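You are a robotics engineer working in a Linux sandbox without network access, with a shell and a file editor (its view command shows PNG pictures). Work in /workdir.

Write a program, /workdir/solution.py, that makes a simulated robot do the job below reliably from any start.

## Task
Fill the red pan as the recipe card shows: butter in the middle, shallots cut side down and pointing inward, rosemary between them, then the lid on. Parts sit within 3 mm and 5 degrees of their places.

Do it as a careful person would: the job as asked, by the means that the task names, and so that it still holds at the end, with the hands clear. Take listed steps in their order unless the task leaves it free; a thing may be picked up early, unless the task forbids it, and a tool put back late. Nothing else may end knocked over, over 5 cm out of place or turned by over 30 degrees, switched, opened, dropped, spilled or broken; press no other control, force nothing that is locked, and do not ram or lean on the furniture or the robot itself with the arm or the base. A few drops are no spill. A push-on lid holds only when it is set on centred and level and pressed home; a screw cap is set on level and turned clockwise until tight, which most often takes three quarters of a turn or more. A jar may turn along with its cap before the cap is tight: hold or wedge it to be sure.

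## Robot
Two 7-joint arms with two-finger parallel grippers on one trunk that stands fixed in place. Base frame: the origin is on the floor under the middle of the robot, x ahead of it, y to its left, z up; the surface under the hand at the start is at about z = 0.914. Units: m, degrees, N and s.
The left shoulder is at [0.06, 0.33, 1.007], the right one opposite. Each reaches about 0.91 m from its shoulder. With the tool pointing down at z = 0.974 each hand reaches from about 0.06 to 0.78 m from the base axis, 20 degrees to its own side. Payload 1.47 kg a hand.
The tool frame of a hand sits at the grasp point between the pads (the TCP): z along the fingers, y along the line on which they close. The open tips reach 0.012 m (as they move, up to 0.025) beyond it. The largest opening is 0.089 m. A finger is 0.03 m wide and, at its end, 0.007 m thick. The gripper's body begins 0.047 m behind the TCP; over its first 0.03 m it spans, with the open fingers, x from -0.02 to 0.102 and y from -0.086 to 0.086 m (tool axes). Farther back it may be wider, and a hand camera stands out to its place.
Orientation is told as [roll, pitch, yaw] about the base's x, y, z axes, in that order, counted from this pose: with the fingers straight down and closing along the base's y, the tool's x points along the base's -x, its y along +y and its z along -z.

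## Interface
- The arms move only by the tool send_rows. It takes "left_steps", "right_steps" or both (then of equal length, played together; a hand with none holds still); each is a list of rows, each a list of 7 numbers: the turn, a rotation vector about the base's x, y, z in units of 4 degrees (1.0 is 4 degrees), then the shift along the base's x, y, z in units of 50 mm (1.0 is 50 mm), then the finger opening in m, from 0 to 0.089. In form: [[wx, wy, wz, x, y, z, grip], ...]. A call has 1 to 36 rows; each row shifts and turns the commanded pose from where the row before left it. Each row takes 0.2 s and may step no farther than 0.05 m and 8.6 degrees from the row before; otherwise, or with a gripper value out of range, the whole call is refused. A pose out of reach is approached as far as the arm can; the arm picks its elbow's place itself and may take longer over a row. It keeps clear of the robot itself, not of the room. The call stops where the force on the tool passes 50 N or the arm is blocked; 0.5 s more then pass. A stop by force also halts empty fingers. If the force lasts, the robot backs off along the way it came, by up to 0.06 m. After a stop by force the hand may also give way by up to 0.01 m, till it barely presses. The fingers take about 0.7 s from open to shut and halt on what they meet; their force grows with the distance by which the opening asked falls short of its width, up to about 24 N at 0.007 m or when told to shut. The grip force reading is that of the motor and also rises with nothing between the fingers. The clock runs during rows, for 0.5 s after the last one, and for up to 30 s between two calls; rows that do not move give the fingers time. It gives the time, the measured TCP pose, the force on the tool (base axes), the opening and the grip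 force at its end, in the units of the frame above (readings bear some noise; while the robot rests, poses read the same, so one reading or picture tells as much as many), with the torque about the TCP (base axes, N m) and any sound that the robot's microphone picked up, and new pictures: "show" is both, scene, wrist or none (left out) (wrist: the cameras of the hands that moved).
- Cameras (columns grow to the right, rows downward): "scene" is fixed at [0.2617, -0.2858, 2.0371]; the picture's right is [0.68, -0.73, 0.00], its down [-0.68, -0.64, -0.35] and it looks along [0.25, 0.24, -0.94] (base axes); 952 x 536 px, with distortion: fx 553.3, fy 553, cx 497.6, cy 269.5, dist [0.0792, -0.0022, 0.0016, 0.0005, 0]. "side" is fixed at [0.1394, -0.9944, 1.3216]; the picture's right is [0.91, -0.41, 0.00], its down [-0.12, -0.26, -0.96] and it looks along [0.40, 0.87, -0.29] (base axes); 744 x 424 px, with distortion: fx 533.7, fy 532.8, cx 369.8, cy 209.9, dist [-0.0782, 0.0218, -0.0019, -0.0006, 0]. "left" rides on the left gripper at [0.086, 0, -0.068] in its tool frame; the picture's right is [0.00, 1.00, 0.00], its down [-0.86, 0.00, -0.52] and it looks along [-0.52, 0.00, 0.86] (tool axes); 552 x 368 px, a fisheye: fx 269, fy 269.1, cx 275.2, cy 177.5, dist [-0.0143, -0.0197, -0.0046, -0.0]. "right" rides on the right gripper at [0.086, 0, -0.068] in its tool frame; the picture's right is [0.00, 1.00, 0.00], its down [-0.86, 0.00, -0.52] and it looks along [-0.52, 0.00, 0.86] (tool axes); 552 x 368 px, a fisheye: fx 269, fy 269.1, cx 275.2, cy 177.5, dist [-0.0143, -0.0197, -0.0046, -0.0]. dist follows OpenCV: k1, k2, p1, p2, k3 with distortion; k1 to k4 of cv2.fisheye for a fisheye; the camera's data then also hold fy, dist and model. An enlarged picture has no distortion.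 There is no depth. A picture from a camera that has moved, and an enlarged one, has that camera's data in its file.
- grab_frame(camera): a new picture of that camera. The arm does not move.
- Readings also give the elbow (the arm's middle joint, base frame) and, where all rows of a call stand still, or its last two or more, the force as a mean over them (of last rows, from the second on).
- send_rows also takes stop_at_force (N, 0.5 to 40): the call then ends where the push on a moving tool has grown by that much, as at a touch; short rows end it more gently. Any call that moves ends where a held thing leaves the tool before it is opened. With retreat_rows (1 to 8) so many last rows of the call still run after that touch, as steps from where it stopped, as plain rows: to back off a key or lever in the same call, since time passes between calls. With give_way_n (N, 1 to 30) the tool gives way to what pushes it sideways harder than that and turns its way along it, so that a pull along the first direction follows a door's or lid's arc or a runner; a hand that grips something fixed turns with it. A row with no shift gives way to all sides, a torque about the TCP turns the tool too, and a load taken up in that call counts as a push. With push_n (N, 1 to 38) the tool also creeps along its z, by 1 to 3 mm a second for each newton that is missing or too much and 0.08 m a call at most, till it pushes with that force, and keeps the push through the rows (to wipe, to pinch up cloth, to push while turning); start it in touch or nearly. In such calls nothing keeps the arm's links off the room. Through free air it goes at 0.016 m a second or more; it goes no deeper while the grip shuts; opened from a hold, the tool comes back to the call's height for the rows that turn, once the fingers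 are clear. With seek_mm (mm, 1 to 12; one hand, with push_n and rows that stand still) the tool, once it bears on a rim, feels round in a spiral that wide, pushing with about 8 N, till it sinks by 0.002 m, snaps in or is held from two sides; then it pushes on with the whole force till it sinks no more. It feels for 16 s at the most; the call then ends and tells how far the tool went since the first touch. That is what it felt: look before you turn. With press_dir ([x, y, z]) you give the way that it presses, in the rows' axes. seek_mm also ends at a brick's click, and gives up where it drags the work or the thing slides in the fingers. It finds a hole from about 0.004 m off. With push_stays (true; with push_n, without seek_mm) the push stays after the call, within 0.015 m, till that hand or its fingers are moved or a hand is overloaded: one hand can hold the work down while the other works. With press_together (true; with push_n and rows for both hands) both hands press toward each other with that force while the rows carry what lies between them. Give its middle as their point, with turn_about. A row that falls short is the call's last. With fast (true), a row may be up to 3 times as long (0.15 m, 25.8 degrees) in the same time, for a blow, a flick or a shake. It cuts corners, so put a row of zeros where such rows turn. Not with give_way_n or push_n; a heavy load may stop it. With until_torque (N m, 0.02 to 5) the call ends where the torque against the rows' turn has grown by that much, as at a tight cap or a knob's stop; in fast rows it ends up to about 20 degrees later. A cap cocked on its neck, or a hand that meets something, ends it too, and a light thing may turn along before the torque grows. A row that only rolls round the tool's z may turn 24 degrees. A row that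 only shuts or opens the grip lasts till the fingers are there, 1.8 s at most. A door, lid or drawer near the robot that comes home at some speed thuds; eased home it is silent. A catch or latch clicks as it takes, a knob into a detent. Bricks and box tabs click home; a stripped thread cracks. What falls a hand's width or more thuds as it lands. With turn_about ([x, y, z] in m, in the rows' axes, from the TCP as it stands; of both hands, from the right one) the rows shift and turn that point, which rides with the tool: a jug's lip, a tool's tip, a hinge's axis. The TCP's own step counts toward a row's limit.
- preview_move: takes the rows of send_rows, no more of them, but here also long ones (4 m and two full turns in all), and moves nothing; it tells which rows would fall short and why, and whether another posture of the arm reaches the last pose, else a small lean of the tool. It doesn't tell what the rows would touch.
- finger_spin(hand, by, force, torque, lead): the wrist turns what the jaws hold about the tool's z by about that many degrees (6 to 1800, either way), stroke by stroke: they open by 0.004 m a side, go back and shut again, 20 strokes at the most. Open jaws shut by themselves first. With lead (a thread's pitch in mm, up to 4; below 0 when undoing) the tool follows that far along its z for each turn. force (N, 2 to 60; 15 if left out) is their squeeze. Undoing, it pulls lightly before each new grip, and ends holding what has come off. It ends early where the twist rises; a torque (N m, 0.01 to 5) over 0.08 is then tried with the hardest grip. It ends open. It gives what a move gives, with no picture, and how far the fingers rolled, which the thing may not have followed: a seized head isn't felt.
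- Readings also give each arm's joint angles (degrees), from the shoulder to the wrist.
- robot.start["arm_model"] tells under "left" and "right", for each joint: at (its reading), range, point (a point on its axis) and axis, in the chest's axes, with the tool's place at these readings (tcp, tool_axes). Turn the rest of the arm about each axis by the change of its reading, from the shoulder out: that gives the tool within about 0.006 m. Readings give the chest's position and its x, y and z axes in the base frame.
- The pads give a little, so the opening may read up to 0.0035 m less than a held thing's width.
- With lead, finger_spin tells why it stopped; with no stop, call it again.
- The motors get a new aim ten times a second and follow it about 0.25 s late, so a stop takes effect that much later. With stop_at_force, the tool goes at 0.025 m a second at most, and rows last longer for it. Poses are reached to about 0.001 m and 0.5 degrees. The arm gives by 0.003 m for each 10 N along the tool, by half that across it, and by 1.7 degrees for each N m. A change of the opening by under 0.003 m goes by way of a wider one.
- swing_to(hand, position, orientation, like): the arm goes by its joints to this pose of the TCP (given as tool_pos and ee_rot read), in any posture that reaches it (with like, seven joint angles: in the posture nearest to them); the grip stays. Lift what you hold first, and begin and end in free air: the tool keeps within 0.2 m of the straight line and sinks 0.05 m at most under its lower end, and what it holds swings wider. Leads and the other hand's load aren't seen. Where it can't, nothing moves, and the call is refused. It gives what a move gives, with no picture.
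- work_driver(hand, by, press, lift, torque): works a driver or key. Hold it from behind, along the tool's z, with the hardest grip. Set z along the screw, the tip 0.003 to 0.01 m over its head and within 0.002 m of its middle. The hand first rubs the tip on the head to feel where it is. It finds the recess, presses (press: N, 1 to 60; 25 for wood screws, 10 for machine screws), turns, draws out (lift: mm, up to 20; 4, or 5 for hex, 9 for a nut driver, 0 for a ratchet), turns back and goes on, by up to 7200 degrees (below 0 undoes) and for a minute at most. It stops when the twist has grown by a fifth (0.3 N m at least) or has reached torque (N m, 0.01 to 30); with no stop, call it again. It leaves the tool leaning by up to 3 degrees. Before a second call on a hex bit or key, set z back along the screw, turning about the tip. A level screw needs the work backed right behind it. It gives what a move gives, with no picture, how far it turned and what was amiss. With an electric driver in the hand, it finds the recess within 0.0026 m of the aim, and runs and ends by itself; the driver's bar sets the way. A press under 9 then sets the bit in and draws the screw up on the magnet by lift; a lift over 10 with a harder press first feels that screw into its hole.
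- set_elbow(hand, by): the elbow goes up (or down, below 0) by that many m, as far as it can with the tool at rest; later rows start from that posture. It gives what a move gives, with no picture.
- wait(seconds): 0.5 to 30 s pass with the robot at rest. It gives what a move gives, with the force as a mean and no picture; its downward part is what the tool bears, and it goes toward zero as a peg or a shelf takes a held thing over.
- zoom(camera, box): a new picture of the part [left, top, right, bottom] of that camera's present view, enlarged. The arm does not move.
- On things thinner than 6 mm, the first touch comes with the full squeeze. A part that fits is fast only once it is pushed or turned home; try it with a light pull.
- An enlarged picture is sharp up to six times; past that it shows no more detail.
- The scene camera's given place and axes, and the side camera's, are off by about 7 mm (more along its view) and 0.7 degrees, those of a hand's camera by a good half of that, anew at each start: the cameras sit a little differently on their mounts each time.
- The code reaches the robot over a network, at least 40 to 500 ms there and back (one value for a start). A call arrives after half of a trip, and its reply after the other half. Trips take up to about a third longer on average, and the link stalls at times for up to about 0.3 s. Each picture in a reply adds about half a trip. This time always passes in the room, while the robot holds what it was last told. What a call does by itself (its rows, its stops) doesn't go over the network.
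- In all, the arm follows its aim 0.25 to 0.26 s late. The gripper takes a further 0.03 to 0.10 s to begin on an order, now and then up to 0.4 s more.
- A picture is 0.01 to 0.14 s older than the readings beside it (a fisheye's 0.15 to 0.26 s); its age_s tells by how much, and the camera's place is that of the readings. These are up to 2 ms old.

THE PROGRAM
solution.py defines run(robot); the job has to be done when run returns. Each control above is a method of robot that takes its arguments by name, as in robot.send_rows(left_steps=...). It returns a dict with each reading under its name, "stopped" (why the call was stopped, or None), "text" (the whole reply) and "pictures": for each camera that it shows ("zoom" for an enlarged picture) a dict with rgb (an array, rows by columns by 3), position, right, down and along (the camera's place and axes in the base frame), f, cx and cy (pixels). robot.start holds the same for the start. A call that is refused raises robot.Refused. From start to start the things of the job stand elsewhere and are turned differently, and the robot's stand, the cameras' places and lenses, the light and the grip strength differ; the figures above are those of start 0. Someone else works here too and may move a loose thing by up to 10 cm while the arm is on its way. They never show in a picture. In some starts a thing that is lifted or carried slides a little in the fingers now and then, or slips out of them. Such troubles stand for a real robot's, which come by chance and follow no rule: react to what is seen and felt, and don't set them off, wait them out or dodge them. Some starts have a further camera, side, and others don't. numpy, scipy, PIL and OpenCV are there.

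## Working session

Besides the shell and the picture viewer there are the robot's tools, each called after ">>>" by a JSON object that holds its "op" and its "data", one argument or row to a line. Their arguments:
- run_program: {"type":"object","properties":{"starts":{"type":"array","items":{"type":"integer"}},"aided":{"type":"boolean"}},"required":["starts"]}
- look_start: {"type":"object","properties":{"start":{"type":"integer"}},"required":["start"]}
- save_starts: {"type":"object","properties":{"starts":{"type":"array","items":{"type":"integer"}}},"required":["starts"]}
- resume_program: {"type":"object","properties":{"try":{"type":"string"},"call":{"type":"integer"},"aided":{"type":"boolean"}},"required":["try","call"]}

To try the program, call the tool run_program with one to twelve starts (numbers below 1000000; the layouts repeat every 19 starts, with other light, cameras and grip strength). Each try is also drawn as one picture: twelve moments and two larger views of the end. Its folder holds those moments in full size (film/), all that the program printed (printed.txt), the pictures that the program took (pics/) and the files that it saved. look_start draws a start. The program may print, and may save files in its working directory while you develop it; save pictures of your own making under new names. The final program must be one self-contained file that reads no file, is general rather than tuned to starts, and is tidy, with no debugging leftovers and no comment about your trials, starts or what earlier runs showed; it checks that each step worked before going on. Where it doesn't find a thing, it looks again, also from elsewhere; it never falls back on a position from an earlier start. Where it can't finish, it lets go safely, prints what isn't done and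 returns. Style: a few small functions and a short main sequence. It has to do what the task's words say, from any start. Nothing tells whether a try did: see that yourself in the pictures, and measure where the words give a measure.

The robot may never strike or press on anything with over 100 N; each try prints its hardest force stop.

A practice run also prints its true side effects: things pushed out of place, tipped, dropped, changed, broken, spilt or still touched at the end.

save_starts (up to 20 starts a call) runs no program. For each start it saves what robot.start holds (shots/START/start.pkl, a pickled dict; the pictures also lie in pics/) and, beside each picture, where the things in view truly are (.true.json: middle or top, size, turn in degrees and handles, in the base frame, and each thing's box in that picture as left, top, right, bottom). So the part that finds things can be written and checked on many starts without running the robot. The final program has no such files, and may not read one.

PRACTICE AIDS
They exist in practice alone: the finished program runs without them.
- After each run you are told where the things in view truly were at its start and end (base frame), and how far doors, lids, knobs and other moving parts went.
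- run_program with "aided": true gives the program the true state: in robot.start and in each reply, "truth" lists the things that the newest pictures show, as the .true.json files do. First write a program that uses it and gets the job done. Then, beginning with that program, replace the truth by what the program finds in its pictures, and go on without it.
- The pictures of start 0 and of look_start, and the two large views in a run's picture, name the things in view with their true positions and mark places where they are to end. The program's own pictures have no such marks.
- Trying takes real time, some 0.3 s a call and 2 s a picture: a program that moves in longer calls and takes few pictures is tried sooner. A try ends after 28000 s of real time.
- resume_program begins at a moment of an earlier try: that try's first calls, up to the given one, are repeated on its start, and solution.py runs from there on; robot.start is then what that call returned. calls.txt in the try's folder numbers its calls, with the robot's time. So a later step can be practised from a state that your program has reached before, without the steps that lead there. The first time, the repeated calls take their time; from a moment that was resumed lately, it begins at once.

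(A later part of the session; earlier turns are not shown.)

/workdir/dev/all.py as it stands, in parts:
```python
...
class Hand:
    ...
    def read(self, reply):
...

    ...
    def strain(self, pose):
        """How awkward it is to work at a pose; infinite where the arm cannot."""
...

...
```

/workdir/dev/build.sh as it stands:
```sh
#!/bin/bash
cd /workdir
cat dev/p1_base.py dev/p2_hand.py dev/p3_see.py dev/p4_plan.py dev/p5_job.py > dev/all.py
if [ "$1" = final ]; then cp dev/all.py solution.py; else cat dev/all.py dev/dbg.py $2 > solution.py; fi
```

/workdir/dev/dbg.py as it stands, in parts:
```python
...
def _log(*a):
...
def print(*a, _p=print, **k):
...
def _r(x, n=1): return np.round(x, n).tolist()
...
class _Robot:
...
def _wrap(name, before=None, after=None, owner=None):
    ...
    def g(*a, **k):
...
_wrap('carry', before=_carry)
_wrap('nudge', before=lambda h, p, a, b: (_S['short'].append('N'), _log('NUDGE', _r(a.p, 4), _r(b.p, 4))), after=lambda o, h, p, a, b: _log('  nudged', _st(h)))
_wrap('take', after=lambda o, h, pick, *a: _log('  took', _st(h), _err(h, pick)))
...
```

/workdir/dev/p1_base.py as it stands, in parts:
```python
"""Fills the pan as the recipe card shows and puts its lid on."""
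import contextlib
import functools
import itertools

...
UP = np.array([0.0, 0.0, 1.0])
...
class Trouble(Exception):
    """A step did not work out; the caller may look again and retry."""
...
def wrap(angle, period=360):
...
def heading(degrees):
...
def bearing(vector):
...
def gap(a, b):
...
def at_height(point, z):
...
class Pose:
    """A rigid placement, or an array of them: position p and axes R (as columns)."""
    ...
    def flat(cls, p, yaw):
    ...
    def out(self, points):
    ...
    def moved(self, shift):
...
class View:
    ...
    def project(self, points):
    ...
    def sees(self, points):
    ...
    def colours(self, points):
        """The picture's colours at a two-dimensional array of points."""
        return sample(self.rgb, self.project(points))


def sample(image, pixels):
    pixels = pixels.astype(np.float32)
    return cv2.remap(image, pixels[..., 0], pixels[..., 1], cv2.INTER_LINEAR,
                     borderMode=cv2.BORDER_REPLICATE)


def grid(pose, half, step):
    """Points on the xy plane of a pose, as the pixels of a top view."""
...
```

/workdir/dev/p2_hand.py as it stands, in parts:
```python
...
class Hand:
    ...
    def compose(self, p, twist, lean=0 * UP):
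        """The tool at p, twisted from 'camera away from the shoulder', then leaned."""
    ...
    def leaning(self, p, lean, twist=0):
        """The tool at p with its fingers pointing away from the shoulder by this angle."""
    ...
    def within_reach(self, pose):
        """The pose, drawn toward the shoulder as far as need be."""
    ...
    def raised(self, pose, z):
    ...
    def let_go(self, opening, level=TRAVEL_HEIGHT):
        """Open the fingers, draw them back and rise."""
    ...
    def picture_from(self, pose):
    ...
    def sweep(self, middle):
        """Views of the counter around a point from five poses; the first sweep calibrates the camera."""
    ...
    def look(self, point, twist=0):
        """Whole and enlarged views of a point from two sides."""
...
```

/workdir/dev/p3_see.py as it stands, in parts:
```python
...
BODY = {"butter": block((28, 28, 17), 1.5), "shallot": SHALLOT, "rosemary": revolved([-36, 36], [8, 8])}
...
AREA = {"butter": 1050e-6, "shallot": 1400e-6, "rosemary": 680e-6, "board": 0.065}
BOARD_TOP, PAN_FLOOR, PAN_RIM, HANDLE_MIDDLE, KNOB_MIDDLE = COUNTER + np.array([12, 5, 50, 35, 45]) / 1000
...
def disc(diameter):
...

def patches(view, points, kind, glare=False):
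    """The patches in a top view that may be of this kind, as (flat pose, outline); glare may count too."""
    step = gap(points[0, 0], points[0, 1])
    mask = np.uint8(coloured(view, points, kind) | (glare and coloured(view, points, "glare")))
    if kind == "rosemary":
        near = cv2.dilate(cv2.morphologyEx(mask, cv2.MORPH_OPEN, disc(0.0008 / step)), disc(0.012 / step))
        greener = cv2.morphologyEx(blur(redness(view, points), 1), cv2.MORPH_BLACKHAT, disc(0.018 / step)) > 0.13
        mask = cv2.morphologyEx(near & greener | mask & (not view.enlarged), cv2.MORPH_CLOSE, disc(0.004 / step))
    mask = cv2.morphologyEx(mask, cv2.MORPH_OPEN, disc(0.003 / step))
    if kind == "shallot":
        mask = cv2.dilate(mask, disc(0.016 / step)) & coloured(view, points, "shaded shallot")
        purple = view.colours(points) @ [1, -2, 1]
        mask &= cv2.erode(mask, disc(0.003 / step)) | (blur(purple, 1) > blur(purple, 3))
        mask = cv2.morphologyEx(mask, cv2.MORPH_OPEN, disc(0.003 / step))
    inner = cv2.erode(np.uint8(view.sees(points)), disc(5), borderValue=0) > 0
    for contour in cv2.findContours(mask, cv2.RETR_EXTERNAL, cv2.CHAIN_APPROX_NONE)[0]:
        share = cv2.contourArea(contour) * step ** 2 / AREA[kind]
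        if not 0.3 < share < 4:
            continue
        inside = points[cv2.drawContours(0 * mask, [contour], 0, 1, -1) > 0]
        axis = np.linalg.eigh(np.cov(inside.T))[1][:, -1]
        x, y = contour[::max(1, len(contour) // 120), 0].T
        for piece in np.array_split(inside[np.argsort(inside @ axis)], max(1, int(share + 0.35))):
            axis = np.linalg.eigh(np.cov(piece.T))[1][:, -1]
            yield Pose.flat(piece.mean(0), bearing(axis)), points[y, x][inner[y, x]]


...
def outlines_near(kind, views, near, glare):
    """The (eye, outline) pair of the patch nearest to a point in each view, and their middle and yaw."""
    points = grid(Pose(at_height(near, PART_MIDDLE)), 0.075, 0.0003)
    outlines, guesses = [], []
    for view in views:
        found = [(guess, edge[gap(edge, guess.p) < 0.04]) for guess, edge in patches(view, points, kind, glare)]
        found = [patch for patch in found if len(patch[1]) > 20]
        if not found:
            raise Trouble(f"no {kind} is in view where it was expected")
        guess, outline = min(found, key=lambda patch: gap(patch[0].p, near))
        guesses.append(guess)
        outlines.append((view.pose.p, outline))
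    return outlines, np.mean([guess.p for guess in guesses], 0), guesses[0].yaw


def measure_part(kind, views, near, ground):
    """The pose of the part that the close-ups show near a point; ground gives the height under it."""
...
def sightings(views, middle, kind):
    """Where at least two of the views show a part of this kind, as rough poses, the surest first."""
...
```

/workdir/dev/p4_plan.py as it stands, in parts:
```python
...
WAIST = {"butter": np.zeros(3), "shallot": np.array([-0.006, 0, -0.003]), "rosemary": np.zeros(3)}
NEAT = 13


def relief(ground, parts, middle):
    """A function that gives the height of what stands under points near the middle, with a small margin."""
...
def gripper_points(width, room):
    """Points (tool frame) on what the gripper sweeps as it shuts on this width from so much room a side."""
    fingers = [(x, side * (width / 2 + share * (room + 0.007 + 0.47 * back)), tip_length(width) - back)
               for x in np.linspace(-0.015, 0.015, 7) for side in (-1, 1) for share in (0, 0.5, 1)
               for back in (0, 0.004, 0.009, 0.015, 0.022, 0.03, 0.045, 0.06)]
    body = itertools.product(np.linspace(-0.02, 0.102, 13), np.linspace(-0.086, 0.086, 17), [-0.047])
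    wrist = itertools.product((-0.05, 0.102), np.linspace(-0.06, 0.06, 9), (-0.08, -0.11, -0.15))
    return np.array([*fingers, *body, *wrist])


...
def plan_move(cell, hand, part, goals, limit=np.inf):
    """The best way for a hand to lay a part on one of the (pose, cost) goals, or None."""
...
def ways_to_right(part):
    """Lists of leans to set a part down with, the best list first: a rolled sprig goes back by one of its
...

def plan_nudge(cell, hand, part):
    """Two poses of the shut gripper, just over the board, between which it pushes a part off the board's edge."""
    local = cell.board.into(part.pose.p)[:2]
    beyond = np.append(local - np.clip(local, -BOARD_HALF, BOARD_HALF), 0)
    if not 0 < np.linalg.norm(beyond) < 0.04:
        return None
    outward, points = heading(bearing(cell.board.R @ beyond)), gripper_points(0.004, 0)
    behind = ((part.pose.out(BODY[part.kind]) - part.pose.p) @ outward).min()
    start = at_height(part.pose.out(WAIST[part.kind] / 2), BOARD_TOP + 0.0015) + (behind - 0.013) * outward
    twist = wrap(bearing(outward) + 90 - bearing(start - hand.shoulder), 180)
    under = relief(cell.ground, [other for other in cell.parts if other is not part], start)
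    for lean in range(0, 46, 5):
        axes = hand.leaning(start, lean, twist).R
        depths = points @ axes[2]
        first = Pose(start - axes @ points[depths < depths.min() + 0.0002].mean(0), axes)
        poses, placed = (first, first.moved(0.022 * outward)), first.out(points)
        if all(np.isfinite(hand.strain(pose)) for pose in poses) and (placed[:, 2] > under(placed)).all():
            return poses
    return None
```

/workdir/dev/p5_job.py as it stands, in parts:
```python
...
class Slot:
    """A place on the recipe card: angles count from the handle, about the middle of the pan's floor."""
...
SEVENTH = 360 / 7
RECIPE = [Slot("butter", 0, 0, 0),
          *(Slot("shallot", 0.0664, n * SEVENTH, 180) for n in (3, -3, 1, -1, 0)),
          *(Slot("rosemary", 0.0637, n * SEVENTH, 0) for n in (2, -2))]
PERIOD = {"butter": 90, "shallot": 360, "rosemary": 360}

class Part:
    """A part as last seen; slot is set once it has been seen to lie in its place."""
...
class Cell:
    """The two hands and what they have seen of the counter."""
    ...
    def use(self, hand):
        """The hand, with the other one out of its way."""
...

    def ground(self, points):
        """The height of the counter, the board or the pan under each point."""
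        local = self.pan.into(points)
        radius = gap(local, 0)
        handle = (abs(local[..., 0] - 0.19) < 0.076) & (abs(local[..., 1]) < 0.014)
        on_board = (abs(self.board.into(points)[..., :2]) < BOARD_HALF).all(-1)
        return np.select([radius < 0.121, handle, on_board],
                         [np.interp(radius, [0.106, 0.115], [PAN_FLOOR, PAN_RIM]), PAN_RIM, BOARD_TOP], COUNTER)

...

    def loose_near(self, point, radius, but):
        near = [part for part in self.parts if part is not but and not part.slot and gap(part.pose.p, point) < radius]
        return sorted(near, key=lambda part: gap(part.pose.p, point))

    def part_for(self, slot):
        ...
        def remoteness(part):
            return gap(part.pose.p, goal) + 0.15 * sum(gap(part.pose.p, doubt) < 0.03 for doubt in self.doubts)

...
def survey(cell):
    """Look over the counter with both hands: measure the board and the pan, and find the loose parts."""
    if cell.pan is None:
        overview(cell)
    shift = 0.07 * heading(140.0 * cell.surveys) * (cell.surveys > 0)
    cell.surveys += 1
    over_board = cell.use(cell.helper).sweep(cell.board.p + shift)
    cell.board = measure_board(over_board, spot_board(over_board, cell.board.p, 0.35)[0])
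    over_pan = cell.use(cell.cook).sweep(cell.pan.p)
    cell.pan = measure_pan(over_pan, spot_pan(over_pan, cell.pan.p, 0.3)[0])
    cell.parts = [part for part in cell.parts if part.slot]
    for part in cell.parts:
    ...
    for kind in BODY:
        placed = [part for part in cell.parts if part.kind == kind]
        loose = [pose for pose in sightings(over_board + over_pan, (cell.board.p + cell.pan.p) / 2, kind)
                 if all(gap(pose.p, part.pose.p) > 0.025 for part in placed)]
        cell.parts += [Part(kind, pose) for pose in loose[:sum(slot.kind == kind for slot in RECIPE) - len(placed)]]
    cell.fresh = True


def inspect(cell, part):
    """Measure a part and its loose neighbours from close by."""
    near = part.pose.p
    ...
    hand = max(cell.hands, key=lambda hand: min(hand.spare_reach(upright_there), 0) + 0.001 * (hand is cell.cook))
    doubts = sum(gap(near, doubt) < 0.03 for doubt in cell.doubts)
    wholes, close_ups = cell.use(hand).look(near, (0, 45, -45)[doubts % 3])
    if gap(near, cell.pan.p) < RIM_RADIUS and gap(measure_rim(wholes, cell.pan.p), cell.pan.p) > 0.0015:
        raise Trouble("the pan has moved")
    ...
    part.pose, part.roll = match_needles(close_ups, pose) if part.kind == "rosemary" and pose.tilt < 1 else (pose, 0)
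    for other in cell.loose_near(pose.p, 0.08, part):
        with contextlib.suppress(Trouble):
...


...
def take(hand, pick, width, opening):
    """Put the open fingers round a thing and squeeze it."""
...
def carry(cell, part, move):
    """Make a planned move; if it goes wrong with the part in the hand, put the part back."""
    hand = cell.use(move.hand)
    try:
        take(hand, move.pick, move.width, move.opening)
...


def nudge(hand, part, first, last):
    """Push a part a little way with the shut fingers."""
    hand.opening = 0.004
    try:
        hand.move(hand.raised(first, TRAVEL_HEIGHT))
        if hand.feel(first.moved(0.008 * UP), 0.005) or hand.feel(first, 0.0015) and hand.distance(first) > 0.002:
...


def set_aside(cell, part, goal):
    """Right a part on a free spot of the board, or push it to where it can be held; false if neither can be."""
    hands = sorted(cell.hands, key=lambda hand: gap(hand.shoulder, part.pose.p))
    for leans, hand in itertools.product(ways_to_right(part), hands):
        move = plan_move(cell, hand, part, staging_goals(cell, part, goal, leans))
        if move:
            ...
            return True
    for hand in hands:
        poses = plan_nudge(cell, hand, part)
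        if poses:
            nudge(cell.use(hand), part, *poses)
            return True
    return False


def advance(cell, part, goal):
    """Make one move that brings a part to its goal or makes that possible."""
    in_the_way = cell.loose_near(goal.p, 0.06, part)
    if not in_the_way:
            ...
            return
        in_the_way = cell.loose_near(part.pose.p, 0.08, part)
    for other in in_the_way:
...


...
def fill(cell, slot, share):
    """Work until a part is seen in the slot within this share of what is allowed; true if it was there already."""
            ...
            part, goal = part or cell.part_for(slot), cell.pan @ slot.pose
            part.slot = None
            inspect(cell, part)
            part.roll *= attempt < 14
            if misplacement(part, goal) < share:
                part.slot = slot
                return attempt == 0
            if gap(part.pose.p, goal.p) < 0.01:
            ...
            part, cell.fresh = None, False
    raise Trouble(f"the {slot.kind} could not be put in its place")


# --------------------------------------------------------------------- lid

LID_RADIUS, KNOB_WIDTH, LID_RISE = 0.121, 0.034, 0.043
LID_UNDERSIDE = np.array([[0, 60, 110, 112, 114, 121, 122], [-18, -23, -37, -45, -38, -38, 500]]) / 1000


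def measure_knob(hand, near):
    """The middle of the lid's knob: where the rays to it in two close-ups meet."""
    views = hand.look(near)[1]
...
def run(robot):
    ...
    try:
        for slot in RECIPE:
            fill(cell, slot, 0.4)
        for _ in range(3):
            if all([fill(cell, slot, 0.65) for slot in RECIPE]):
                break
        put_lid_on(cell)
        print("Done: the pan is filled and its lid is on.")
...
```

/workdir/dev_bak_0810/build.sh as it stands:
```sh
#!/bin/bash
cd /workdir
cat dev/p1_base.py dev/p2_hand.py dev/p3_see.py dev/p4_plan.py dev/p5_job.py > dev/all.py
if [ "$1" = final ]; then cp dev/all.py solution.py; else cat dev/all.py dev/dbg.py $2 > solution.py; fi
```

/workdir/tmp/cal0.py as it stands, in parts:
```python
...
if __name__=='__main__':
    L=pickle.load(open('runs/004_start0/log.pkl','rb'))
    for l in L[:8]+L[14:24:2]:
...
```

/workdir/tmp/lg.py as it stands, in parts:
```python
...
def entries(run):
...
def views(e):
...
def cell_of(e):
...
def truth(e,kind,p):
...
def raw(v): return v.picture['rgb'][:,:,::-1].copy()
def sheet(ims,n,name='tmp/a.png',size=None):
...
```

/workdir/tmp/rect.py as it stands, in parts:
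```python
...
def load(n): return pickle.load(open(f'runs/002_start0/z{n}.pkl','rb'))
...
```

```bash
cd /workdir && cat > tmp/ends2.txt <<'E'
112 .618 -.235 -125 | .66 -.175 .927 -125 | .621 -.23 .928 55 | .719 -.143 .928 -150 | .671 -.109 .928 -99 | .678 -.239 .928 106 | .593 -.179 .928 4 | .719 -.2 .927 -22 | .616 -.127 .927 132 | .66 -.176 .983
113 .458 -.2 -126 | .501 -.141 .927 -126 | .512 -.075 .928 -100 | .462 -.194 .928 54 | .558 -.11 .928 -150 | .434 -.144 .928 3 | .518 -.205 .928 105 | .559 -.166 .927 -23 | .458 -.092 .927 131 | .501 -.141 .983
114 .518 -.184 -125 | .561 -.126 .927 145 | .571 -.06 .928 -99 | .521 -.179 .928 54 | .578 -.189 .928 106 | .494 -.128 .928 4 | .619 -.093 .928 -151 | .518 -.078 .927 132 | .619 -.15 .927 -23 | .561 -.126 .983
115 .418 -.334 -125 | .46 -.276 .927 55 | .517 -.243 .928 -150 | .478 -.339 .928 107 | .422 -.33 .928 55 | .394 -.279 .928 4 | .471 -.209 .928 -99 | .519 -.3 .927 -22 | .417 -.228 .927 132 | .459 -.276 .983
116 .568 -.234 -125 | .609 -.175 .927 55 | .621 -.11 .928 -99 | .63 -.239 .928 106 | .572 -.231 .928 55 | .544 -.18 .928 4 | .667 -.143 .928 -151 | .67 -.199 .927 -22 | .566 -.128 .927 132 | .61 -.174 .983
117 .509 -.297 -124 | .55 -.237 .927 -34 | .569 -.3 .928 108 | .559 -.171 .928 -98 | .483 -.242 .928 5 | .512 -.292 .928 55 | .607 -.204 .928 -150 | .61 -.261 .927 -21 | .506 -.19 .927 133 | .549 -.236 .983
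118 .518 -.284 -125 | .56 -.225 .927 -35 | .571 -.16 .928 -99 | .493 -.23 .928 4 | .522 -.28 .928 56 | .579 -.288 .928 106 | .618 -.193 .928 -150 | .618 -.25 .927 -22 | .516 -.178 .927 132 | .56 -.226 .983
121 .745 -.234 -79 | .731 -.163 .927 -169 | .789 -.194 .928 152 | .692 -.11 .928 -53 | .743 -.228 .928 101 | .688 -.213 .928 50 | .75 -.098 .928 -106 | .668 -.161 .927 178 | .789 -.138 .927 24 | .732 -.163 .983
122 .418 -.234 -125 | .46 -.175 .927 145 | .393 -.18 .928 3 | .477 -.239 .928 108 | .421 -.23 .928 55 | .471 -.109 .928 -99 | .518 -.143 .928 -151 | .417 -.128 .927 132 | .518 -.199 .927 -22 | .46 -.175 .983
127 .52 -.242 -123 | .56 -.181 .927 -123 | .494 -.187 .928 6 | .569 -.115 .928 -97 | .617 -.147 .928 -149 | .581 -.244 .928 108 | .524 -.236 .928 57 | .62 -.203 .927 -20 | .515 -.135 .927 134 | .56 -.181 .983
140 .745 -.235 -79 | .732 -.163 .927 -169 | .789 -.195 .928 151 | .691 -.11 .928 -54 | .744 -.229 .928 100 | .687 -.213 .928 51 | .749 -.099 .928 -105 | .668 -.161 .927 178 | .789 -.138 .927 24 | .731 -.162 .983
E
python tmp/chk.py tmp/ends2.txt; grep -n "grab_frame\|zoom" runs/023_start129/calls.txt | awk -F'[: ]' '{printf "%s%s ",$2,substr($5,1,1)}' | cut -c1-1500
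```

```text
112 slots 7 mm [0.7 0.5 1.5 1.3 0.5 0.8 0.6 1.6] max deg 0.7 z [0.927, 0.928] lid 0.6 mm 0.983
113 slots 7 mm [0.5 1.1 1.1 1.1 0.4 0.5 0.4 1.5] max deg 1.7 z [0.927, 0.928] lid 0.5 mm 0.983
114 slots 7 mm [2.  1.2 0.5 0.8 1.  1.7 1.3 1.4] max deg 1.0 z [0.927, 0.928] lid 2.0 mm 0.983
115 slots 7 mm [1.4 1.  0.8 1.1 0.7 0.7 1.4 0.6] max deg 0.7 z [0.927, 0.928] lid 1.5 mm 0.983
116 slots 7 mm [0.7 1.2 1.8 2.1 1.4 1.  1.5 1. ] max deg 0.4 z [0.927, 0.928] lid 0.7 mm 0.983
117 slots 7 mm [0.5 0.5 0.2 0.4 0.4 0.6 1.5 0.4] max deg 1.0 z [0.927, 0.928] lid 1.0 mm 0.983
118 slots 7 mm [0.6 1.2 1.3 1.1 0.7 1.  1.5 1. ] max deg 1.0 z [0.927, 0.928] lid 1.4 mm 0.983
121 slots 7 mm [0.2 1.1 0.7 0.8 0.4 2.1 0.6 1. ] max deg 1.3 z [0.927, 0.928] lid 0.9 mm 0.983
122 slots 7 mm [0.6 1.3 1.5 1.1 0.7 1.  0.6 0.7] max deg 1.6 z [0.927, 0.928] lid 0.6 mm 0.983
127 slots 7 mm [0.5 0.9 1.1 0.8 0.6 1.1 0.7 0.5] max deg 0.4 z [0.927, 0.928] lid 0.5 mm 0.983
140 slots 7 mm [1.2 1.1 0.8 0.2 1.8 1.1 0.9 0.4] max deg 1.4 z [0.927, 0.928] lid 1.8 mm 0.983
5g 6g 7g 8g 10g 12g 14g 16g 18g 22g 24g 26g 28g 30g 32g 33z 35g 36z 59g 60z 62g 63z 65g 66z 68g 69z 92g 93z 95g 96z 98g 99z 101g 102z 126g 127z 129g 130z 153g 154z 156g 157z 176g 177z 179g 180z 184g 185z 187g 188z 212g 213z 215g 216z 239g 240z 242g 243z 247g 248z 250g 251z 277g 278z 280g 281z 304g 305z 307g 308z 312g 313z 315g 316z 332g 334g 336g 338g 340g 344g 346g 348g 350g 352g 356g 357z 359g 360z 384g 385z 387g 388z 407g 409g 411g 413g 415g 419g 421g 423g 425g 427g 431g 433g 435g 437g 439g 443g 445g 447g 449g 451g 455g 457g 459g 461g 463g 467g 469g 471g 473g 475g 479g 481g 483g 485g 487g 491g 493g 495g 497g 499g 503g 505g 507g 509g 511g 515g 517g 519g 521g 523g 527g 529g 531g 533g 535g 539g 541g 543g 545g 547g 551g 553g 555g 557g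 559g 563g 565g 567g 569g 571g 575g 577g 579g 581g 583g 587g 589g 591g 593g 595g 599g 601g 603g 605g 607g 611g 613g 615g 617g 619g 623g 625g 627g 629g 631g 635g 637g 639g 641g 643g 647g 649g 651g 653g 655g 659g 661g 663g 665g 667g 671g 673g 675g 677g 679g 683g 685g 687g 689g 691g 695g 697g 699g 701g 703g 707g 709g 711g 713g 715g 719g 721g 723g 725g 727g 731g 733g 735g 737g 739g 743g 745g 747g 749g 751g 755g 757g 759g 761g 763g 767g 769g 771g 773g 775g 779g 781g 783g 785g 787g 791g 793g 795g 797g 799g 803g 805g 807g 809g 811g 815g 817g 819g 821g 823g 827g 829g 831g 833g 835g 839g 841g 843g 845g 847g 851g 853g 855g 857g 859g 863g 865g 867g 869g 871g 875g 877g 879g 881g 883g 887g 889g 891g 893g 895g 899g 901g 903g 905g 907g 
```

```bash
cd /workdir && sed -n '384,408p' runs/023_start129/calls.txt | tr '\n' ';'; echo; ls -la runs/*/log.pkl | awk '{printf "%s:%dM ", $9, $5/1e6}' | sed 's/runs\///g;s/\/log.pkl//g'; echo; df -h . | tail -1
cat > tmp/exp_see.py <<'E'

def _resumed(robot):
    if 'arm_model' not in robot.start:
        st = _pk.load(open('/workdir/shots/15/start.pkl', 'rb'))
        robot.start = {**st, **robot.start}
        robot.start['pictures'] = {k: robot.grab_frame(camera=k)['pictures'][k] for k in ('scene', 'left', 'right')}
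def _run(robot):
    print(sorted(robot.start), list(robot.start['pictures']))
    _resumed(robot)
    cell = Cell(robot); survey(cell)
    for twist in (0, 45, -45):
        _S['kind'] = 'shallot'
        cell.use(cell.cook).look(np.array([0.565, -0.118, 0.93]), twist)
E
bash dev/build.sh x tmp/exp_see.py
```

```text
384 811.1 s grab_frame;385 811.5 s zoom;386 814.1 s send_rows;387 814.3 s grab_frame;388 814.7 s zoom;389 817.9 s preview_move;390 820.1 s send_rows;391 822.8 s send_rows;392 824.0 s send_rows;393 825.2 s send_rows;394 826.4 s send_rows;395 829.6 s send_rows;396 831.3 s send_rows;397 832.5 s send_rows;398 833.7 s send_rows;399 834.9 s send_rows;400 836.5 s send_rows;401 840.4 s send_rows;402 841.8 s send_rows;403 843.6 s send_rows;404 846.5 s send_rows;405 847.6 s set_elbow;406 854.2 s send_rows;407 854.5 s grab_frame;408 858.6 s send_rows;
004_start0:17M 005_start0:34M 006_start13:29M 007_start20:24M 007_start21:24M 007_start7:24M 008_start1:25M 008_start12:25M 008_start14:25M 008_start16:25M 008_start2:25M 008_start26:25M 008_start30:25M 008_start4:25M 008_start8:25M 008_start9:25M 009_start0:0M 009_start1:0M 009_start6:0M 009_start7:0M 010_start1:35M 010_start6:38M 012_start23:8M 012_start32:9M 013_start32:26M 013_start35:27M 014_start23:21M 014_start35:20M 017_start0:18M 017_start1:18M 017_start14:11M 017_start17:9M 017_start2:18M 017_start3:19M 017_start7:19M 017_start9:11M 018_start0:0M 019_start0:11M 019_start1:11M 019_start11:11M 019_start2:11M 019_start26:11M 019_start3:11M 019_start7:35M 020_start26:11M 020_start3:11M 020_start45:12M 020_start7:11M 022_start1:0M 022_start13:0M 022_start16:0M 022_start18:0M 022_start6:0M 022_start8:0M 
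/dev/vda        252G  2.7G   79G   4% /
```

>>> {"op": "resume_program", "data": {
  "try": "023_start129",
  "call": 403,
  "aided": true
}}

```text
start 129: the program ran to its end; ended at 841 s after 2 calls; force stops 0; side effects: none; picture: runs/024_start129/film.png
truly, at the start (base frame, m): red enamel pan middle [0.568, -0.184, 0.939], turned -125.0 degrees; butter pat middle [0.411, 0.16, 0.922], turned 115.0 degrees; shallot half middle [0.668, 0.245, 0.935], turned 35.0 degrees; shallot half middle [0.759, 0.276, 0.923], turned -42.0 degrees; shallot half middle [0.528, 0.305, 0.923], turned 163.0 degrees; shallot half middle [0.431, 0.097, 0.931], turned 101.0 degrees; shallot half middle [0.532, 0.095, 0.935], turned -159.0 degrees; rosemary sprig middle [0.737, 0.129, 0.929], turned -165.0 degrees; rosemary sprig middle [0.626, 0.126, 0.934], turned -150.0 degrees; glass pan lid middle [0.603, -0.387, 0.94], turned -92.0 degrees; bamboo board middle [0.58, 0.16, 0.92], turned -90.0 degrees
truly, at the end (base frame, m): red enamel pan middle [0.568, -0.184, 0.939], turned -125.0 degrees; butter pat middle [0.609, -0.125, 0.927], turned 145.0 degrees; shallot half middle [0.627, -0.189, 0.928], turned 107.0 degrees; shallot half middle [0.568, -0.168, 0.928], turned 92.0 degrees; shallot half middle [0.541, -0.129, 0.928], turned 4.0 degrees; shallot half middle [0.62, -0.059, 0.928], turned -99.0 degrees; shallot half middle [0.668, -0.092, 0.928], turned -150.0 degrees; rosemary sprig middle [0.737, 0.129, 0.929], turned -165.0 degrees; rosemary sprig middle [0.626, 0.126, 0.934], turned -150.0 degrees; glass pan lid middle [0.603, -0.387, 0.94], turned -92.0 degrees
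0 ['arm_model', 'chest axes', 'chest position', 'left_ee_rot', 'left_elbow', 'left_ft_force', 'left_grip_force', []
le "solution.py", line 668, in spot_pan
    red = np.maximum(colour_vote(views, points, "red"), colour_vote(views, points + 0.01 * UP, "red"))
                     ~~~~~~~~~~~^^^^^^^^^^^^^^^^^^^^^^
  File "solution.py", line 649, in colour_vote
    return vote(views, points, lambda view: coloured(view, points, kind))
  File "solution.py", line 644, in vote
    weights = np.array([view.sees(points) for view in views]) * rays[..., 2] ** 2 / (rays ** 2).sum(-1)
                                                                ~~~~^^^^^^^^
IndexError: index 2 is out of bounds for axis 0 with size 0

840 cpu 1
```

```bash
cd /workdir && cat > tmp/exp_drop.py <<'E'

_LIMIT = 99999
def _resumed(robot):
    if not robot.start['pictures']:
        robot.start = dict(robot.start, pictures={k: robot.grab_frame(camera=k)['pictures'][k] for k in ('scene', 'left', 'right')})
def _true_parts(cell):
    cell.cook.picture_from(cell.cook.compose(at_height(cell.pan.p, 1.16) + [-0.08, 0, 0], 0))
    cell.robot.grab_frame(camera='scene')
    a = _S['truth']
    cell.robot.grab_frame(camera=cell.cook.name)
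    seen = {tuple(t['centre']): t for t in a + _S['truth']}
    cell.parts = []
    for t in seen.values():
        for kind in BODY:
            if kind in t['name']:
                p = Part(kind, Pose.flat(np.add(t['centre'], [0, 0, 0.0005 * (kind != 'rosemary')]), t['yaw'])); p.t = t; cell.parts.append(p)
def _drop(cell, part, aim, rng):
    move = plan_move(cell, cell.cook, part, [(part.pose, 0)])
    if not move: return False
    hand = cell.cook
    take(hand, move.pick, move.width, move.opening)
    up = hand.raised(move.pick, PAN_RIM + 0.052)
    there = hand.within_reach(hand.leaning(at_height(aim, up.p[2]), rng.uniform(0, 15), rng.uniform(-100, 100)))
    way = heading(rng.uniform(0, 360))
    try: hand.move(up, there.moved(-0.02 * way), step=(0.01, 0.03))
    finally:
        hand.opening = move.opening
        hand.move(there.moved(0.02 * way), step=0.01, rest=3)
    return True
def _run(robot):
    _resumed(robot)
    rng = np.random.default_rng(SEED)
    cell = Cell(robot); survey(cell)
    for n in range(DROPS):
        try:
            _true_parts(cell)
            for slot in RECIPE[:6]:
                goal = cell.pan @ slot.pose
                if any(gap(p.pose.p, goal.p) < 0.006 for p in cell.parts): continue
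                for p in cell.parts:
                    if p.kind == slot.kind and p.t['tilt'] < 3 and all(gap(p.pose.p, cell.pan.out(s.pose.p)) > 0.006 for s in RECIPE):
                        move = plan_move(cell, cell.cook, p, [(goal, 0)])
                        if move: carry(cell, p, move); break
            _true_parts(cell)
            shallots = [p for p in cell.parts if p.kind == 'shallot' and gap(p.pose.p, cell.pan.p) < 0.11]
            for i in rng.permutation(len(shallots)):
                part = shallots[i]
                if part.t['tilt'] > 3: continue
                other = rng.choice([p for p in shallots if p is not part])
                aim = other.pose.p + rng.uniform(0.008, 0.028) * heading(bearing(cell.pan.p - other.pose.p) + rng.uniform(-110, 110))
                if _drop(cell, part, aim, rng): break
            else: print('nothing to drop'); return
            before = [p.pose.p for p in cell.parts if p is not part]
            _true_parts(cell)
            cell.cook.sweep(cell.pan.p)
            _S['kind'] = 'shallot'
            shallots = [p for p in cell.parts if p.kind == 'shallot']
            fell = max(shallots, key=lambda p: min(gap(p.pose.p, b) for b in before))
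            for p in sorted(shallots, key=lambda p: gap(p.pose.p, fell.pose.p))[:2]:
                if gap(p.pose.p, fell.pose.p) < 0.055:
                    _log('SAMPLE', n, p.t['centre'], p.t['yaw'], p.t['tilt'], _r(gap(p.pose.p, fell.pose.p) * 1000), 'moved', _r(min(gap(p.pose.p, b) for b in before) * 1000))
                    cell.cook.look(p.pose.p)
        except Trouble as t:
            _log('trouble', t); cell.cook.let_go(0.05)
E
(echo "SEED, DROPS = 1, 10"; cat tmp/exp_drop.py) > tmp/exp1.py; bash dev/build.sh x tmp/exp1.py
```

```text
(no output)
```

>>> {"op": "resume_program", "data": {
  "try": "023_start129",
  "call": 403,
  "aided": true
}}

```text
start 129: the program ran to its end; ended at 1311 s after 263 calls; force stops 0; side effects: none; picture: runs/025_start129/film.png
truly, at the start (base frame, m): red enamel pan middle [0.568, -0.184, 0.939], turned -125.0 degrees; butter pat middle [0.411, 0.16, 0.922], turned 115.0 degrees; shallot half middle [0.668, 0.245, 0.935], turned 35.0 degrees; shallot half middle [0.759, 0.276, 0.923], turned -42.0 degrees; shallot half middle [0.528, 0.305, 0.923], turned 163.0 degrees; shallot half middle [0.431, 0.097, 0.931], turned 101.0 degrees; shallot half middle [0.532, 0.095, 0.935], turned -159.0 degrees; rosemary sprig middle [0.737, 0.129, 0.929], turned -165.0 degrees; rosemary sprig middle [0.626, 0.126, 0.934], turned -150.0 degrees; glass pan lid middle [0.603, -0.387, 0.94], turned -92.0 degrees; bamboo board middle [0.58, 0.16, 0.92], turned -90.0 degrees
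truly, at the end (base frame, m): red enamel pan middle [0.568, -0.184, 0.939], turned -125.0 degrees; butter pat middle [0.609, -0.126, 0.927], turned 146.0 degrees; shallot half middle [0.612, -0.097, 0.935], turned 166.0 degrees; shallot half middle [0.562, -0.051, 0.927], turned 154.0 degrees; shallot half middle [0.537, -0.074, 0.929], turned 85.0 degrees; shallot half middle [0.621, -0.059, 0.928], turned -98.0 degrees; shallot half middle [0.644, -0.071, 0.936], turned -150.0 degrees; rosemary sprig middle [0.737, 0.129, 0.929], turned -165.0 degrees; rosemary sprig middle [0.626, 0.126, 0.934], turned -150.0 degrees; glass pan lid middle [0.603, -0.387, 0.94], turned -92.0 degrees; bamboo board middle [0.58, 0.16, 0.92], turned -90.0 degrees; recipe card middle [0.849, -0.375, 1.047], turned -90.0 degrees
1309 nothing to drop
1309 cpu 50 Rs! Rs!
```

```bash
cd /workdir && grep -E "SAMPLE|trouble|stopped" runs/025_start129/log.txt | cut -c1-130 | grep -v "force on the tool changed"; cat > tmp/w1.py <<'E'
import sys; sys.path.insert(0,'tmp')
from lg import *
ims=[]
for run in sys.argv[1:]:
    for e in entries(run):
        if e['tag']=='look': ims+= [raw(v) for v in views(e)[2:]]
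sheet(ims,6,size=(250,250))
E
python tmp/w1.py 025_start129
```

```text
 964.5 #46   stopped send_rows stopped in row 12 (right hand): the held thing left the tool; the commanded pose is now the measure
 967.8 #48 trouble stopped in row 12 (right hand): the held thing left the tool; the commanded pose is now the measured one
1066.0 #105 SAMPLE 1 [0.639, -0.069, 0.937] -154.0 30 0.0 moved 21.5
1075.4 #111 SAMPLE 1 [0.62, -0.059, 0.928] -99.0 0 21.5 moved 0.0
1143.2 #153 SAMPLE 2 [0.608, -0.092, 0.936] 174.0 34 0.0 moved 33.0
1152.7 #159 SAMPLE 2 [0.62, -0.059, 0.928] -99.0 0 35.1 moved 0.0
1219.7 #201 SAMPLE 3 [0.561, -0.052, 0.927] 156.0 167 0.0 moved 59.4
1287.1 #243 SAMPLE 4 [0.537, -0.074, 0.929] 85.0 168 0.0 moved 32.6
1296.6 #249 SAMPLE 4 [0.562, -0.051, 0.927] 154.0 167 34.0 moved 1.4
```

View /workdir/tmp/a.png

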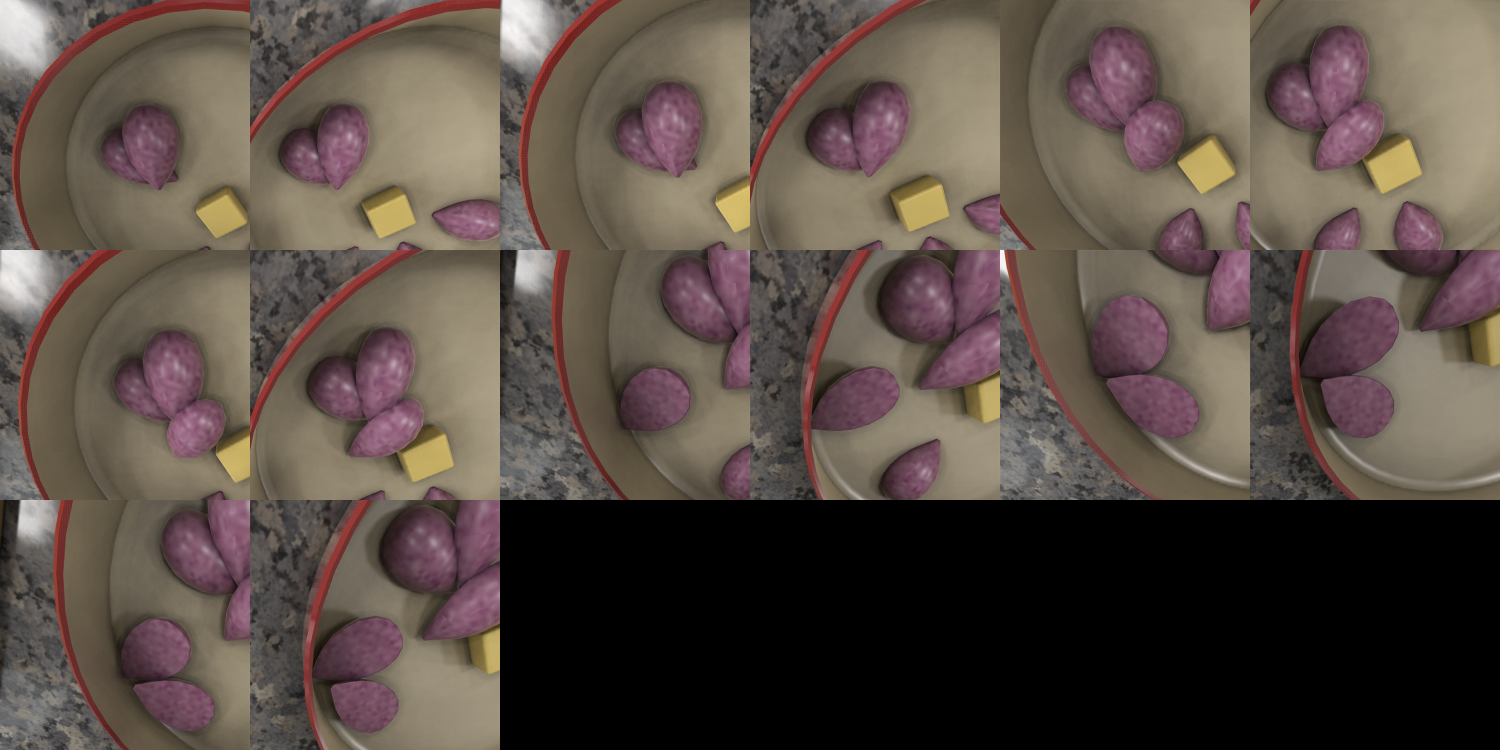

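```bash
cd /workdir && cp dev/all.py tmp/final_v2.py && cp -r dev dev_bak_1300 && python - <<'E'
def sub(p,a,b):
    s=open(p).read(); assert s.count(a)==1,(p,a,s.count(a)); open(p,'w').write(s.replace(a,b))
p='dev/p1_base.py'
sub(p,"import contextlib\n","import contextlib\nimport copy\n")
sub(p,'''        return sample(self.rgb, self.project(points))
''','''        return sample(self.rgb, self.project(points))

    def without(self, bodies):
        """The view with these convex bodies painted over in grey."""
        view = copy.deepcopy(self)
        for body in bodies:
            hull = cv2.convexHull(np.int32(self.project(body).round()))
            cv2.polylines(cv2.fillConvexPoly(view.rgb, hull, (1, 1, 1)), [hull], True, (1, 1, 1), 3)
        return view
''')
p='dev/p3_see.py'
sub(p,'''def patches(view, points, kind, glare=False):
    """The patches in a top view that may be of this kind, as (flat pose, outline); glare may count too."""
    step = gap(points[0, 0], points[0, 1])
    mask = np.uint8(''','''def lobes(contour, step):
    """A contour, cut into convex pieces where notches show that shallots overlap."""
    if not 1.1 < cv2.contourArea(contour) * step ** 2 / AREA["shallot"] < 5:
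        return [contour]
    hull = cv2.convexHull(contour)
    depths = [cv2.pointPolygonTest(hull, point, True) for point in contour[:, 0].tolist()]
    if max(depths) * step < 0.003:
        return [contour]
    contour = np.roll(contour, -np.argmax(depths), 0)
    cuts = [(contour[:n], np.r_[contour[n:], contour[:1]])
            for n in np.linspace(0.1, 0.9, 100).dot(len(contour)).astype(int)]
    arcs = min(cuts, key=lambda cut: sum(cv2.contourArea(cv2.convexHull(arc)) ** 1.05 for arc in cut))
    return [lobe for arc in arcs for lobe in lobes(arc, step)]


def mask_of(view, points, kind, glare):
    """Where a top view shows things of this kind; glare may count too."""
    step = gap(points[0, 0], points[0, 1])
    mask = np.uint8(''')
sub(p,'''    inner = cv2.erode(np.uint8(view.sees(points)), disc(5), borderValue=0) > 0
    for contour in cv2.findContours(mask, cv2.RETR_EXTERNAL, cv2.CHAIN_APPROX_NONE)[0]:
''','''    return mask


def patches(view, points, kind, glare=False):
    """The patches in a top view that may be of this kind, as (flat pose, outline)."""
    step, mask = gap(points[0, 0], points[0, 1]), mask_of(view, points, kind, glare)
    inner = cv2.erode(np.uint8(view.sees(points)), disc(5), borderValue=0) > 0
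    contours = cv2.findContours(mask, cv2.RETR_EXTERNAL, cv2.CHAIN_APPROX_NONE)[0]
    if kind == "shallot":
        contours = [lobe for contour in contours for lobe in lobes(contour, step)]
    for contour in contours:
''')
sub(p,'''        guess, outline = min(found, key=lambda patch: gap(patch[0].p, near))
''','''        guess, outline = min(found, key=lambda patch: gap(patch[0].p, guesses[0].p if guesses else near))
''')

p='dev/p4_plan.py'
s=open(p).read(); s=s[:s.index('def plan_nudge')]+'''def stroke(hand, part, way, level, sideways):
    """Two poses of the shut gripper, its tips at this level, between which it pushes a part this way; or None."""
    body, points = part.pose.out(BODY[part.kind]), gripper_points(0.004, 0)
    middle = at_height(part.pose.out(WAIST[part.kind] / 2), level)
    behind = ((body - middle) @ way - FINGER_TAPER * np.maximum(body[:, 2] - level, 0)).min()
    start = middle + (behind - 0.012) * way + sideways * np.cross(UP, way)
    twist = wrap(bearing(way) + 90 - bearing(start - hand.shoulder), 180)
    for lean in range(0, 46, 5):
        axes = hand.leaning(start, lean, twist).R
        depths = points @ axes[2]
        first = Pose(start - axes @ points[depths < depths.min() + 0.0002].mean(0), axes)
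        poses = first, first.moved(0.022 * way)
        if all(np.isfinite(hand.strain(pose)) for pose in poses):
            return poses
    return None


def plan_nudge(cell, hand, part, least_gain):
    """The stroke that pushes a part to where the least stands around it, if that is lower by so much; or None."""
    def gain(way):
        return under(halo).mean() - under(np.r_[halo + 0.009 * way, halo + 0.018 * way]).mean()

    body, points = part.pose.out(BODY[part.kind]), gripper_points(0.004, 0)
    under = relief(cell.ground, [other for other in cell.parts if other is not part], part.pose.p)
    halo = (body[::7, None] + 0.012 * heading(np.arange(0, 360, 45))).reshape(-1, 3)
    levels = cell.ground(body).min() + np.array([0.0015, 0.0135, 0.021])
    ways = sorted((way for way in heading(np.arange(0, 360, 15)) if gain(way) > least_gain), key=gain, reverse=True)
    for choice in itertools.product(ways, levels[levels < body[:, 2].max() - 0.002], (0, 0.009, -0.009)):
        poses = stroke(hand, part, *choice)
        if poses:
            swept = np.linspace(*(pose.out(points) for pose in poses), 4).reshape(-1, 3)
            if (swept[:, 2] > under(swept)).all():
                return poses
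    return None
'''
s=s.replace("NEAT = 13\n","NEAT = 13\nFINGER_TAPER = 0.47\n").replace("0.007 + 0.47 * back","0.007 + FINGER_TAPER * back")
open(p,'w').write(s)

p='dev/p5_job.py'
sub(p,'''RECIPE = [Slot("butter", 0, 0, 0),
          *(Slot("shallot", 0.0664, n * SEVENTH, 180) for n in (3, -3, 1, -1, 0)),
          *(Slot("rosemary", 0.0637, n * SEVENTH, 0) for n in (2, -2))]
''','''BUTTER = Slot("butter", 0, 0, 0)
SHALLOTS = [Slot("shallot", 0.0664, n * SEVENTH, 180) for n in (-3, -1, 0, 1, 3)]
ROSEMARY = [Slot("rosemary", 0.0637, n * SEVENTH, 0) for n in (-2, 2)]
RECIPE = [BUTTER, *SHALLOTS, *ROSEMARY]
''')
sub(p,'''    def loose_near(self, point, radius, but):
        near = [part for part in self.parts if part is not but and not part.slot and gap(part.pose.p, point) < radius]
        return sorted(near, key=lambda part: gap(part.pose.p, point))
''','''    def doubts_at(self, point):
        """How often something has gone wrong with a part at this point."""
        return sum(gap(point, doubt) < 0.03 for doubt in self.doubts)

    def parts_near(self, point, radius, but, placed=False):
        """The loose parts, or else the placed ones, around a point; the nearest first."""
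        near = [part for part in self.parts
                if part is not but and bool(part.slot) == placed and gap(part.pose.p, point) < radius]
        return sorted(near, key=lambda part: (part.slot is BUTTER, gap(part.pose.p, point)))
''')
sub(p,"0.15 * sum(gap(part.pose.p, doubt) < 0.03 for doubt in self.doubts)","0.15 * self.doubts_at(part.pose.p)")
sub(p,'''        placed = [part for part in cell.parts if part.kind == kind]
        loose = [pose for pose in sightings(over_board + over_pan, (cell.board.p + cell.pan.p) / 2, kind)
                 if all(gap(pose.p, part.pose.p) > 0.025 for part in placed)]
        cell.parts += [Part(kind, pose) for pose in loose[:sum(slot.kind == kind for slot in RECIPE) - len(placed)]]
''','''        placed = [part.pose.out(BODY[kind]) for part in cell.parts if part.kind == kind]
        views = [view.without(placed) for view in over_board + over_pan]
        loose = list(sightings(views, (cell.board.p + cell.pan.p) / 2, kind))
        cell.parts += [Part(kind, pose) for pose in loose[:sum(slot.kind == kind for slot in RECIPE) - len(placed)]]
''')
sub(p,'''    doubts = sum(gap(near, doubt) < 0.03 for doubt in cell.doubts)
    wholes, close_ups = cell.use(hand).look(near, (0, 45, -45)[doubts % 3])
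''','''    wholes, close_ups = cell.use(hand).look(near, (0, 45, -45)[cell.doubts_at(near) % 3])
''')
sub(p,"cell.loose_near(pose.p, 0.08, part)","cell.parts_near(pose.p, 0.08, part)")
sub(p,'''def nudge(hand, part, first, last):
    """Push a part a little way with the shut fingers."""
    hand.opening = 0.004
    try:
''','''def push(hand, part, first, last):
    """Push a part a little way with the shut fingers."""
    hand.opening, part.slot = 0.004, None
    try:
''')
sub(p,'''def set_aside(cell, part, goal):
    """Right a part on a free spot of the board, or push it to where it can be held; false if neither can be."""
    hands = sorted(cell.hands, key=lambda hand: gap(hand.shoulder, part.pose.p))
    for leans, hand in itertools.product(ways_to_right(part), hands):
''','''def nudge(cell, part, least_gain):
    """Push a part to where there is more room around it; false if neither hand can."""
    for hand in cell.hands_for(part):
        poses = plan_nudge(cell, hand, part, least_gain)
        if poses:
            push(cell.use(hand), part, *poses)
            return True
    return False


def set_aside(cell, part, goal):
    """Right a part on a free spot of the board, or push it to where it can be held; false if neither can be."""
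    for leans, hand in itertools.product(ways_to_right(part), cell.hands_for(part)):
''')
sub(p,'''    for hand in hands:
        poses = plan_nudge(cell, hand, part)
        if poses:
            nudge(cell.use(hand), part, *poses)
            return True
    return False
''','''    return nudge(cell, part, 0.0002)
''')
sub(p,'''    def ground(self, points):''','''    def hands_for(self, part):
        return sorted(self.hands, key=lambda hand: gap(hand.shoulder, part.pose.p))

    def ground(self, points):''')
sub(p,'''    hand = cell.use(move.hand)
    try:''','''    hand, part.slot = cell.use(move.hand), None
    try:''')
sub(p,"in_the_way = cell.loose_near(goal.p, 0.06, part)","in_the_way = cell.parts_near(goal.p, 0.06, part)")
sub(p,"in_the_way = cell.loose_near(part.pose.p, 0.08, part)","in_the_way = cell.parts_near(part.pose.p, 0.08, part) + cell.parts_near(part.pose.p, 0.06, part, placed=True)")
sub(p,'''            part.slot = None
            inspect(cell, part)
''','''            part.slot = None
            if cell.doubts_at(part.pose.p) % 4 == 3:
                cell.doubts.append(part.pose.p)
                nudge(cell, part, -0.001)
            inspect(cell, part)
''')
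sub(p,'''    raise Trouble(f"the {slot.kind} could not be put in its place")
''','''    raise Trouble(f"the {slot.kind} could not be put in its place")


def fill_step(cell, slots, earlier):
    """Fill the slots of one step of the card, the farthest from the board first; then check all that is in."""
    for slot in sorted(slots, key=lambda slot: -gap(cell.pan.out(slot.pose.p), cell.board.p)):
        fill(cell, slot, 0.4)
    for _ in range(3):
        if all([fill(cell, slot, 0.65) for slot in earlier + slots]):
            return
''')
sub(p,'''        for slot in RECIPE:
            fill(cell, slot, 0.4)
        for _ in range(3):
            if all([fill(cell, slot, 0.65) for slot in RECIPE]):
                break
''','''        fill(cell, BUTTER, 0.4)
        fill_step(cell, SHALLOTS, [BUTTER])
        fill_step(cell, ROSEMARY, [BUTTER, *SHALLOTS])
''')
sub('dev/dbg.py',"_wrap('nudge',","_wrap('push',")
E
bash dev/build.sh final; cp tmp/final_v2.py solution.py; awk 'length>120{print FILENAME": "FNR": "length}' dev/p*.py
cat > tmp/w2.py <<'E'
import sys; sys.path.insert(0,'tmp')
from lg import *
ims=[]
for run in sys.argv[1:]:
    for e in entries(run):
        c=cell_of(e); vs=views(e)
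        if e['tag']=='sweep' and gap(e['point'],c.pan.p)<.03:
            ts=[t for t in e['truth'] if 'shallot' in t['name']]
            placed=[c.pan@s.pose for s in SHALLOTS if any(gap(t['centre'],c.pan.out(s.pose.p))<.004 and t['tilt']<3 for t in ts)]
            loose=[t for t in ts if all(gap(t['centre'],p.p)>.004 for p in placed)]
            got=list(sightings([v.without([p.out(BODY['shallot']) for p in placed]) for v in vs],c.pan.p,'shallot'))
            print('sweep placed',len(placed),'loose',len(loose),'got',len(got),[int(min([gap(g.p,t['centre']) for g in got]+[1])*1e3) for t in loose])
        if e['tag']=='look':
            near=np.array(e['point']); t=truth(e,'shallot',near)
            try:
                pose=measure_part('shallot',vs[2:],near,c.ground); print('  ',np.round((pose.p-t['centre'])*1e3,1),'yaw %.0f tilt %.0f/%d'%(wrap(pose.yaw-t['yaw']),pose.tilt,t['tilt']))
            except Trouble as tr: pose=None; print('  ',tr)
            for v,(eye,o) in zip(vs[2:],outlines_near('shallot',vs[2:],near,False)[0]):
                im=raw(v)
                if pose: cv2.polylines(im,[cv2.convexHull(np.int32(v.project(pose.out(BODY['shallot']))))],True,(255,255,0),2)
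                for p in v.project(o): cv2.circle(im,tuple(np.int32(p)),3,(0,255,0),-1)
                ims.append(im)
sheet(ims,6,size=(250,250))
E
OMP_NUM_THREADS=1 python tmp/w2.py 025_start129
```

```text
sweep placed 0 loose 5 got 5 [0, 1, 0, 0, 0]
sweep placed 4 loose 1 got 1 [10]
   [-0.  -0.3  0.5] yaw -0 tilt 32/30
   [ 2.8 -3.  -0.4] yaw -3 tilt 22/0
sweep placed 3 loose 2 got 1 [2, 36]
   [ 1.  -0.2  0.2] yaw 0 tilt 36/34
   [ 0.8 -0.9  0.5] yaw 3 tilt 0/0
sweep placed 2 loose 3 got 3 [3, 1, 5]
   [1.  0.5 1. ] yaw -1 tilt 165/167
sweep placed 1 loose 4 got 4 [4, 0, 2, 7]
   [ 0.5 -0.5  0.8] yaw 1 tilt 168/168
   [ 0.6 -0.3  1.1] yaw -1 tilt 165/167
```

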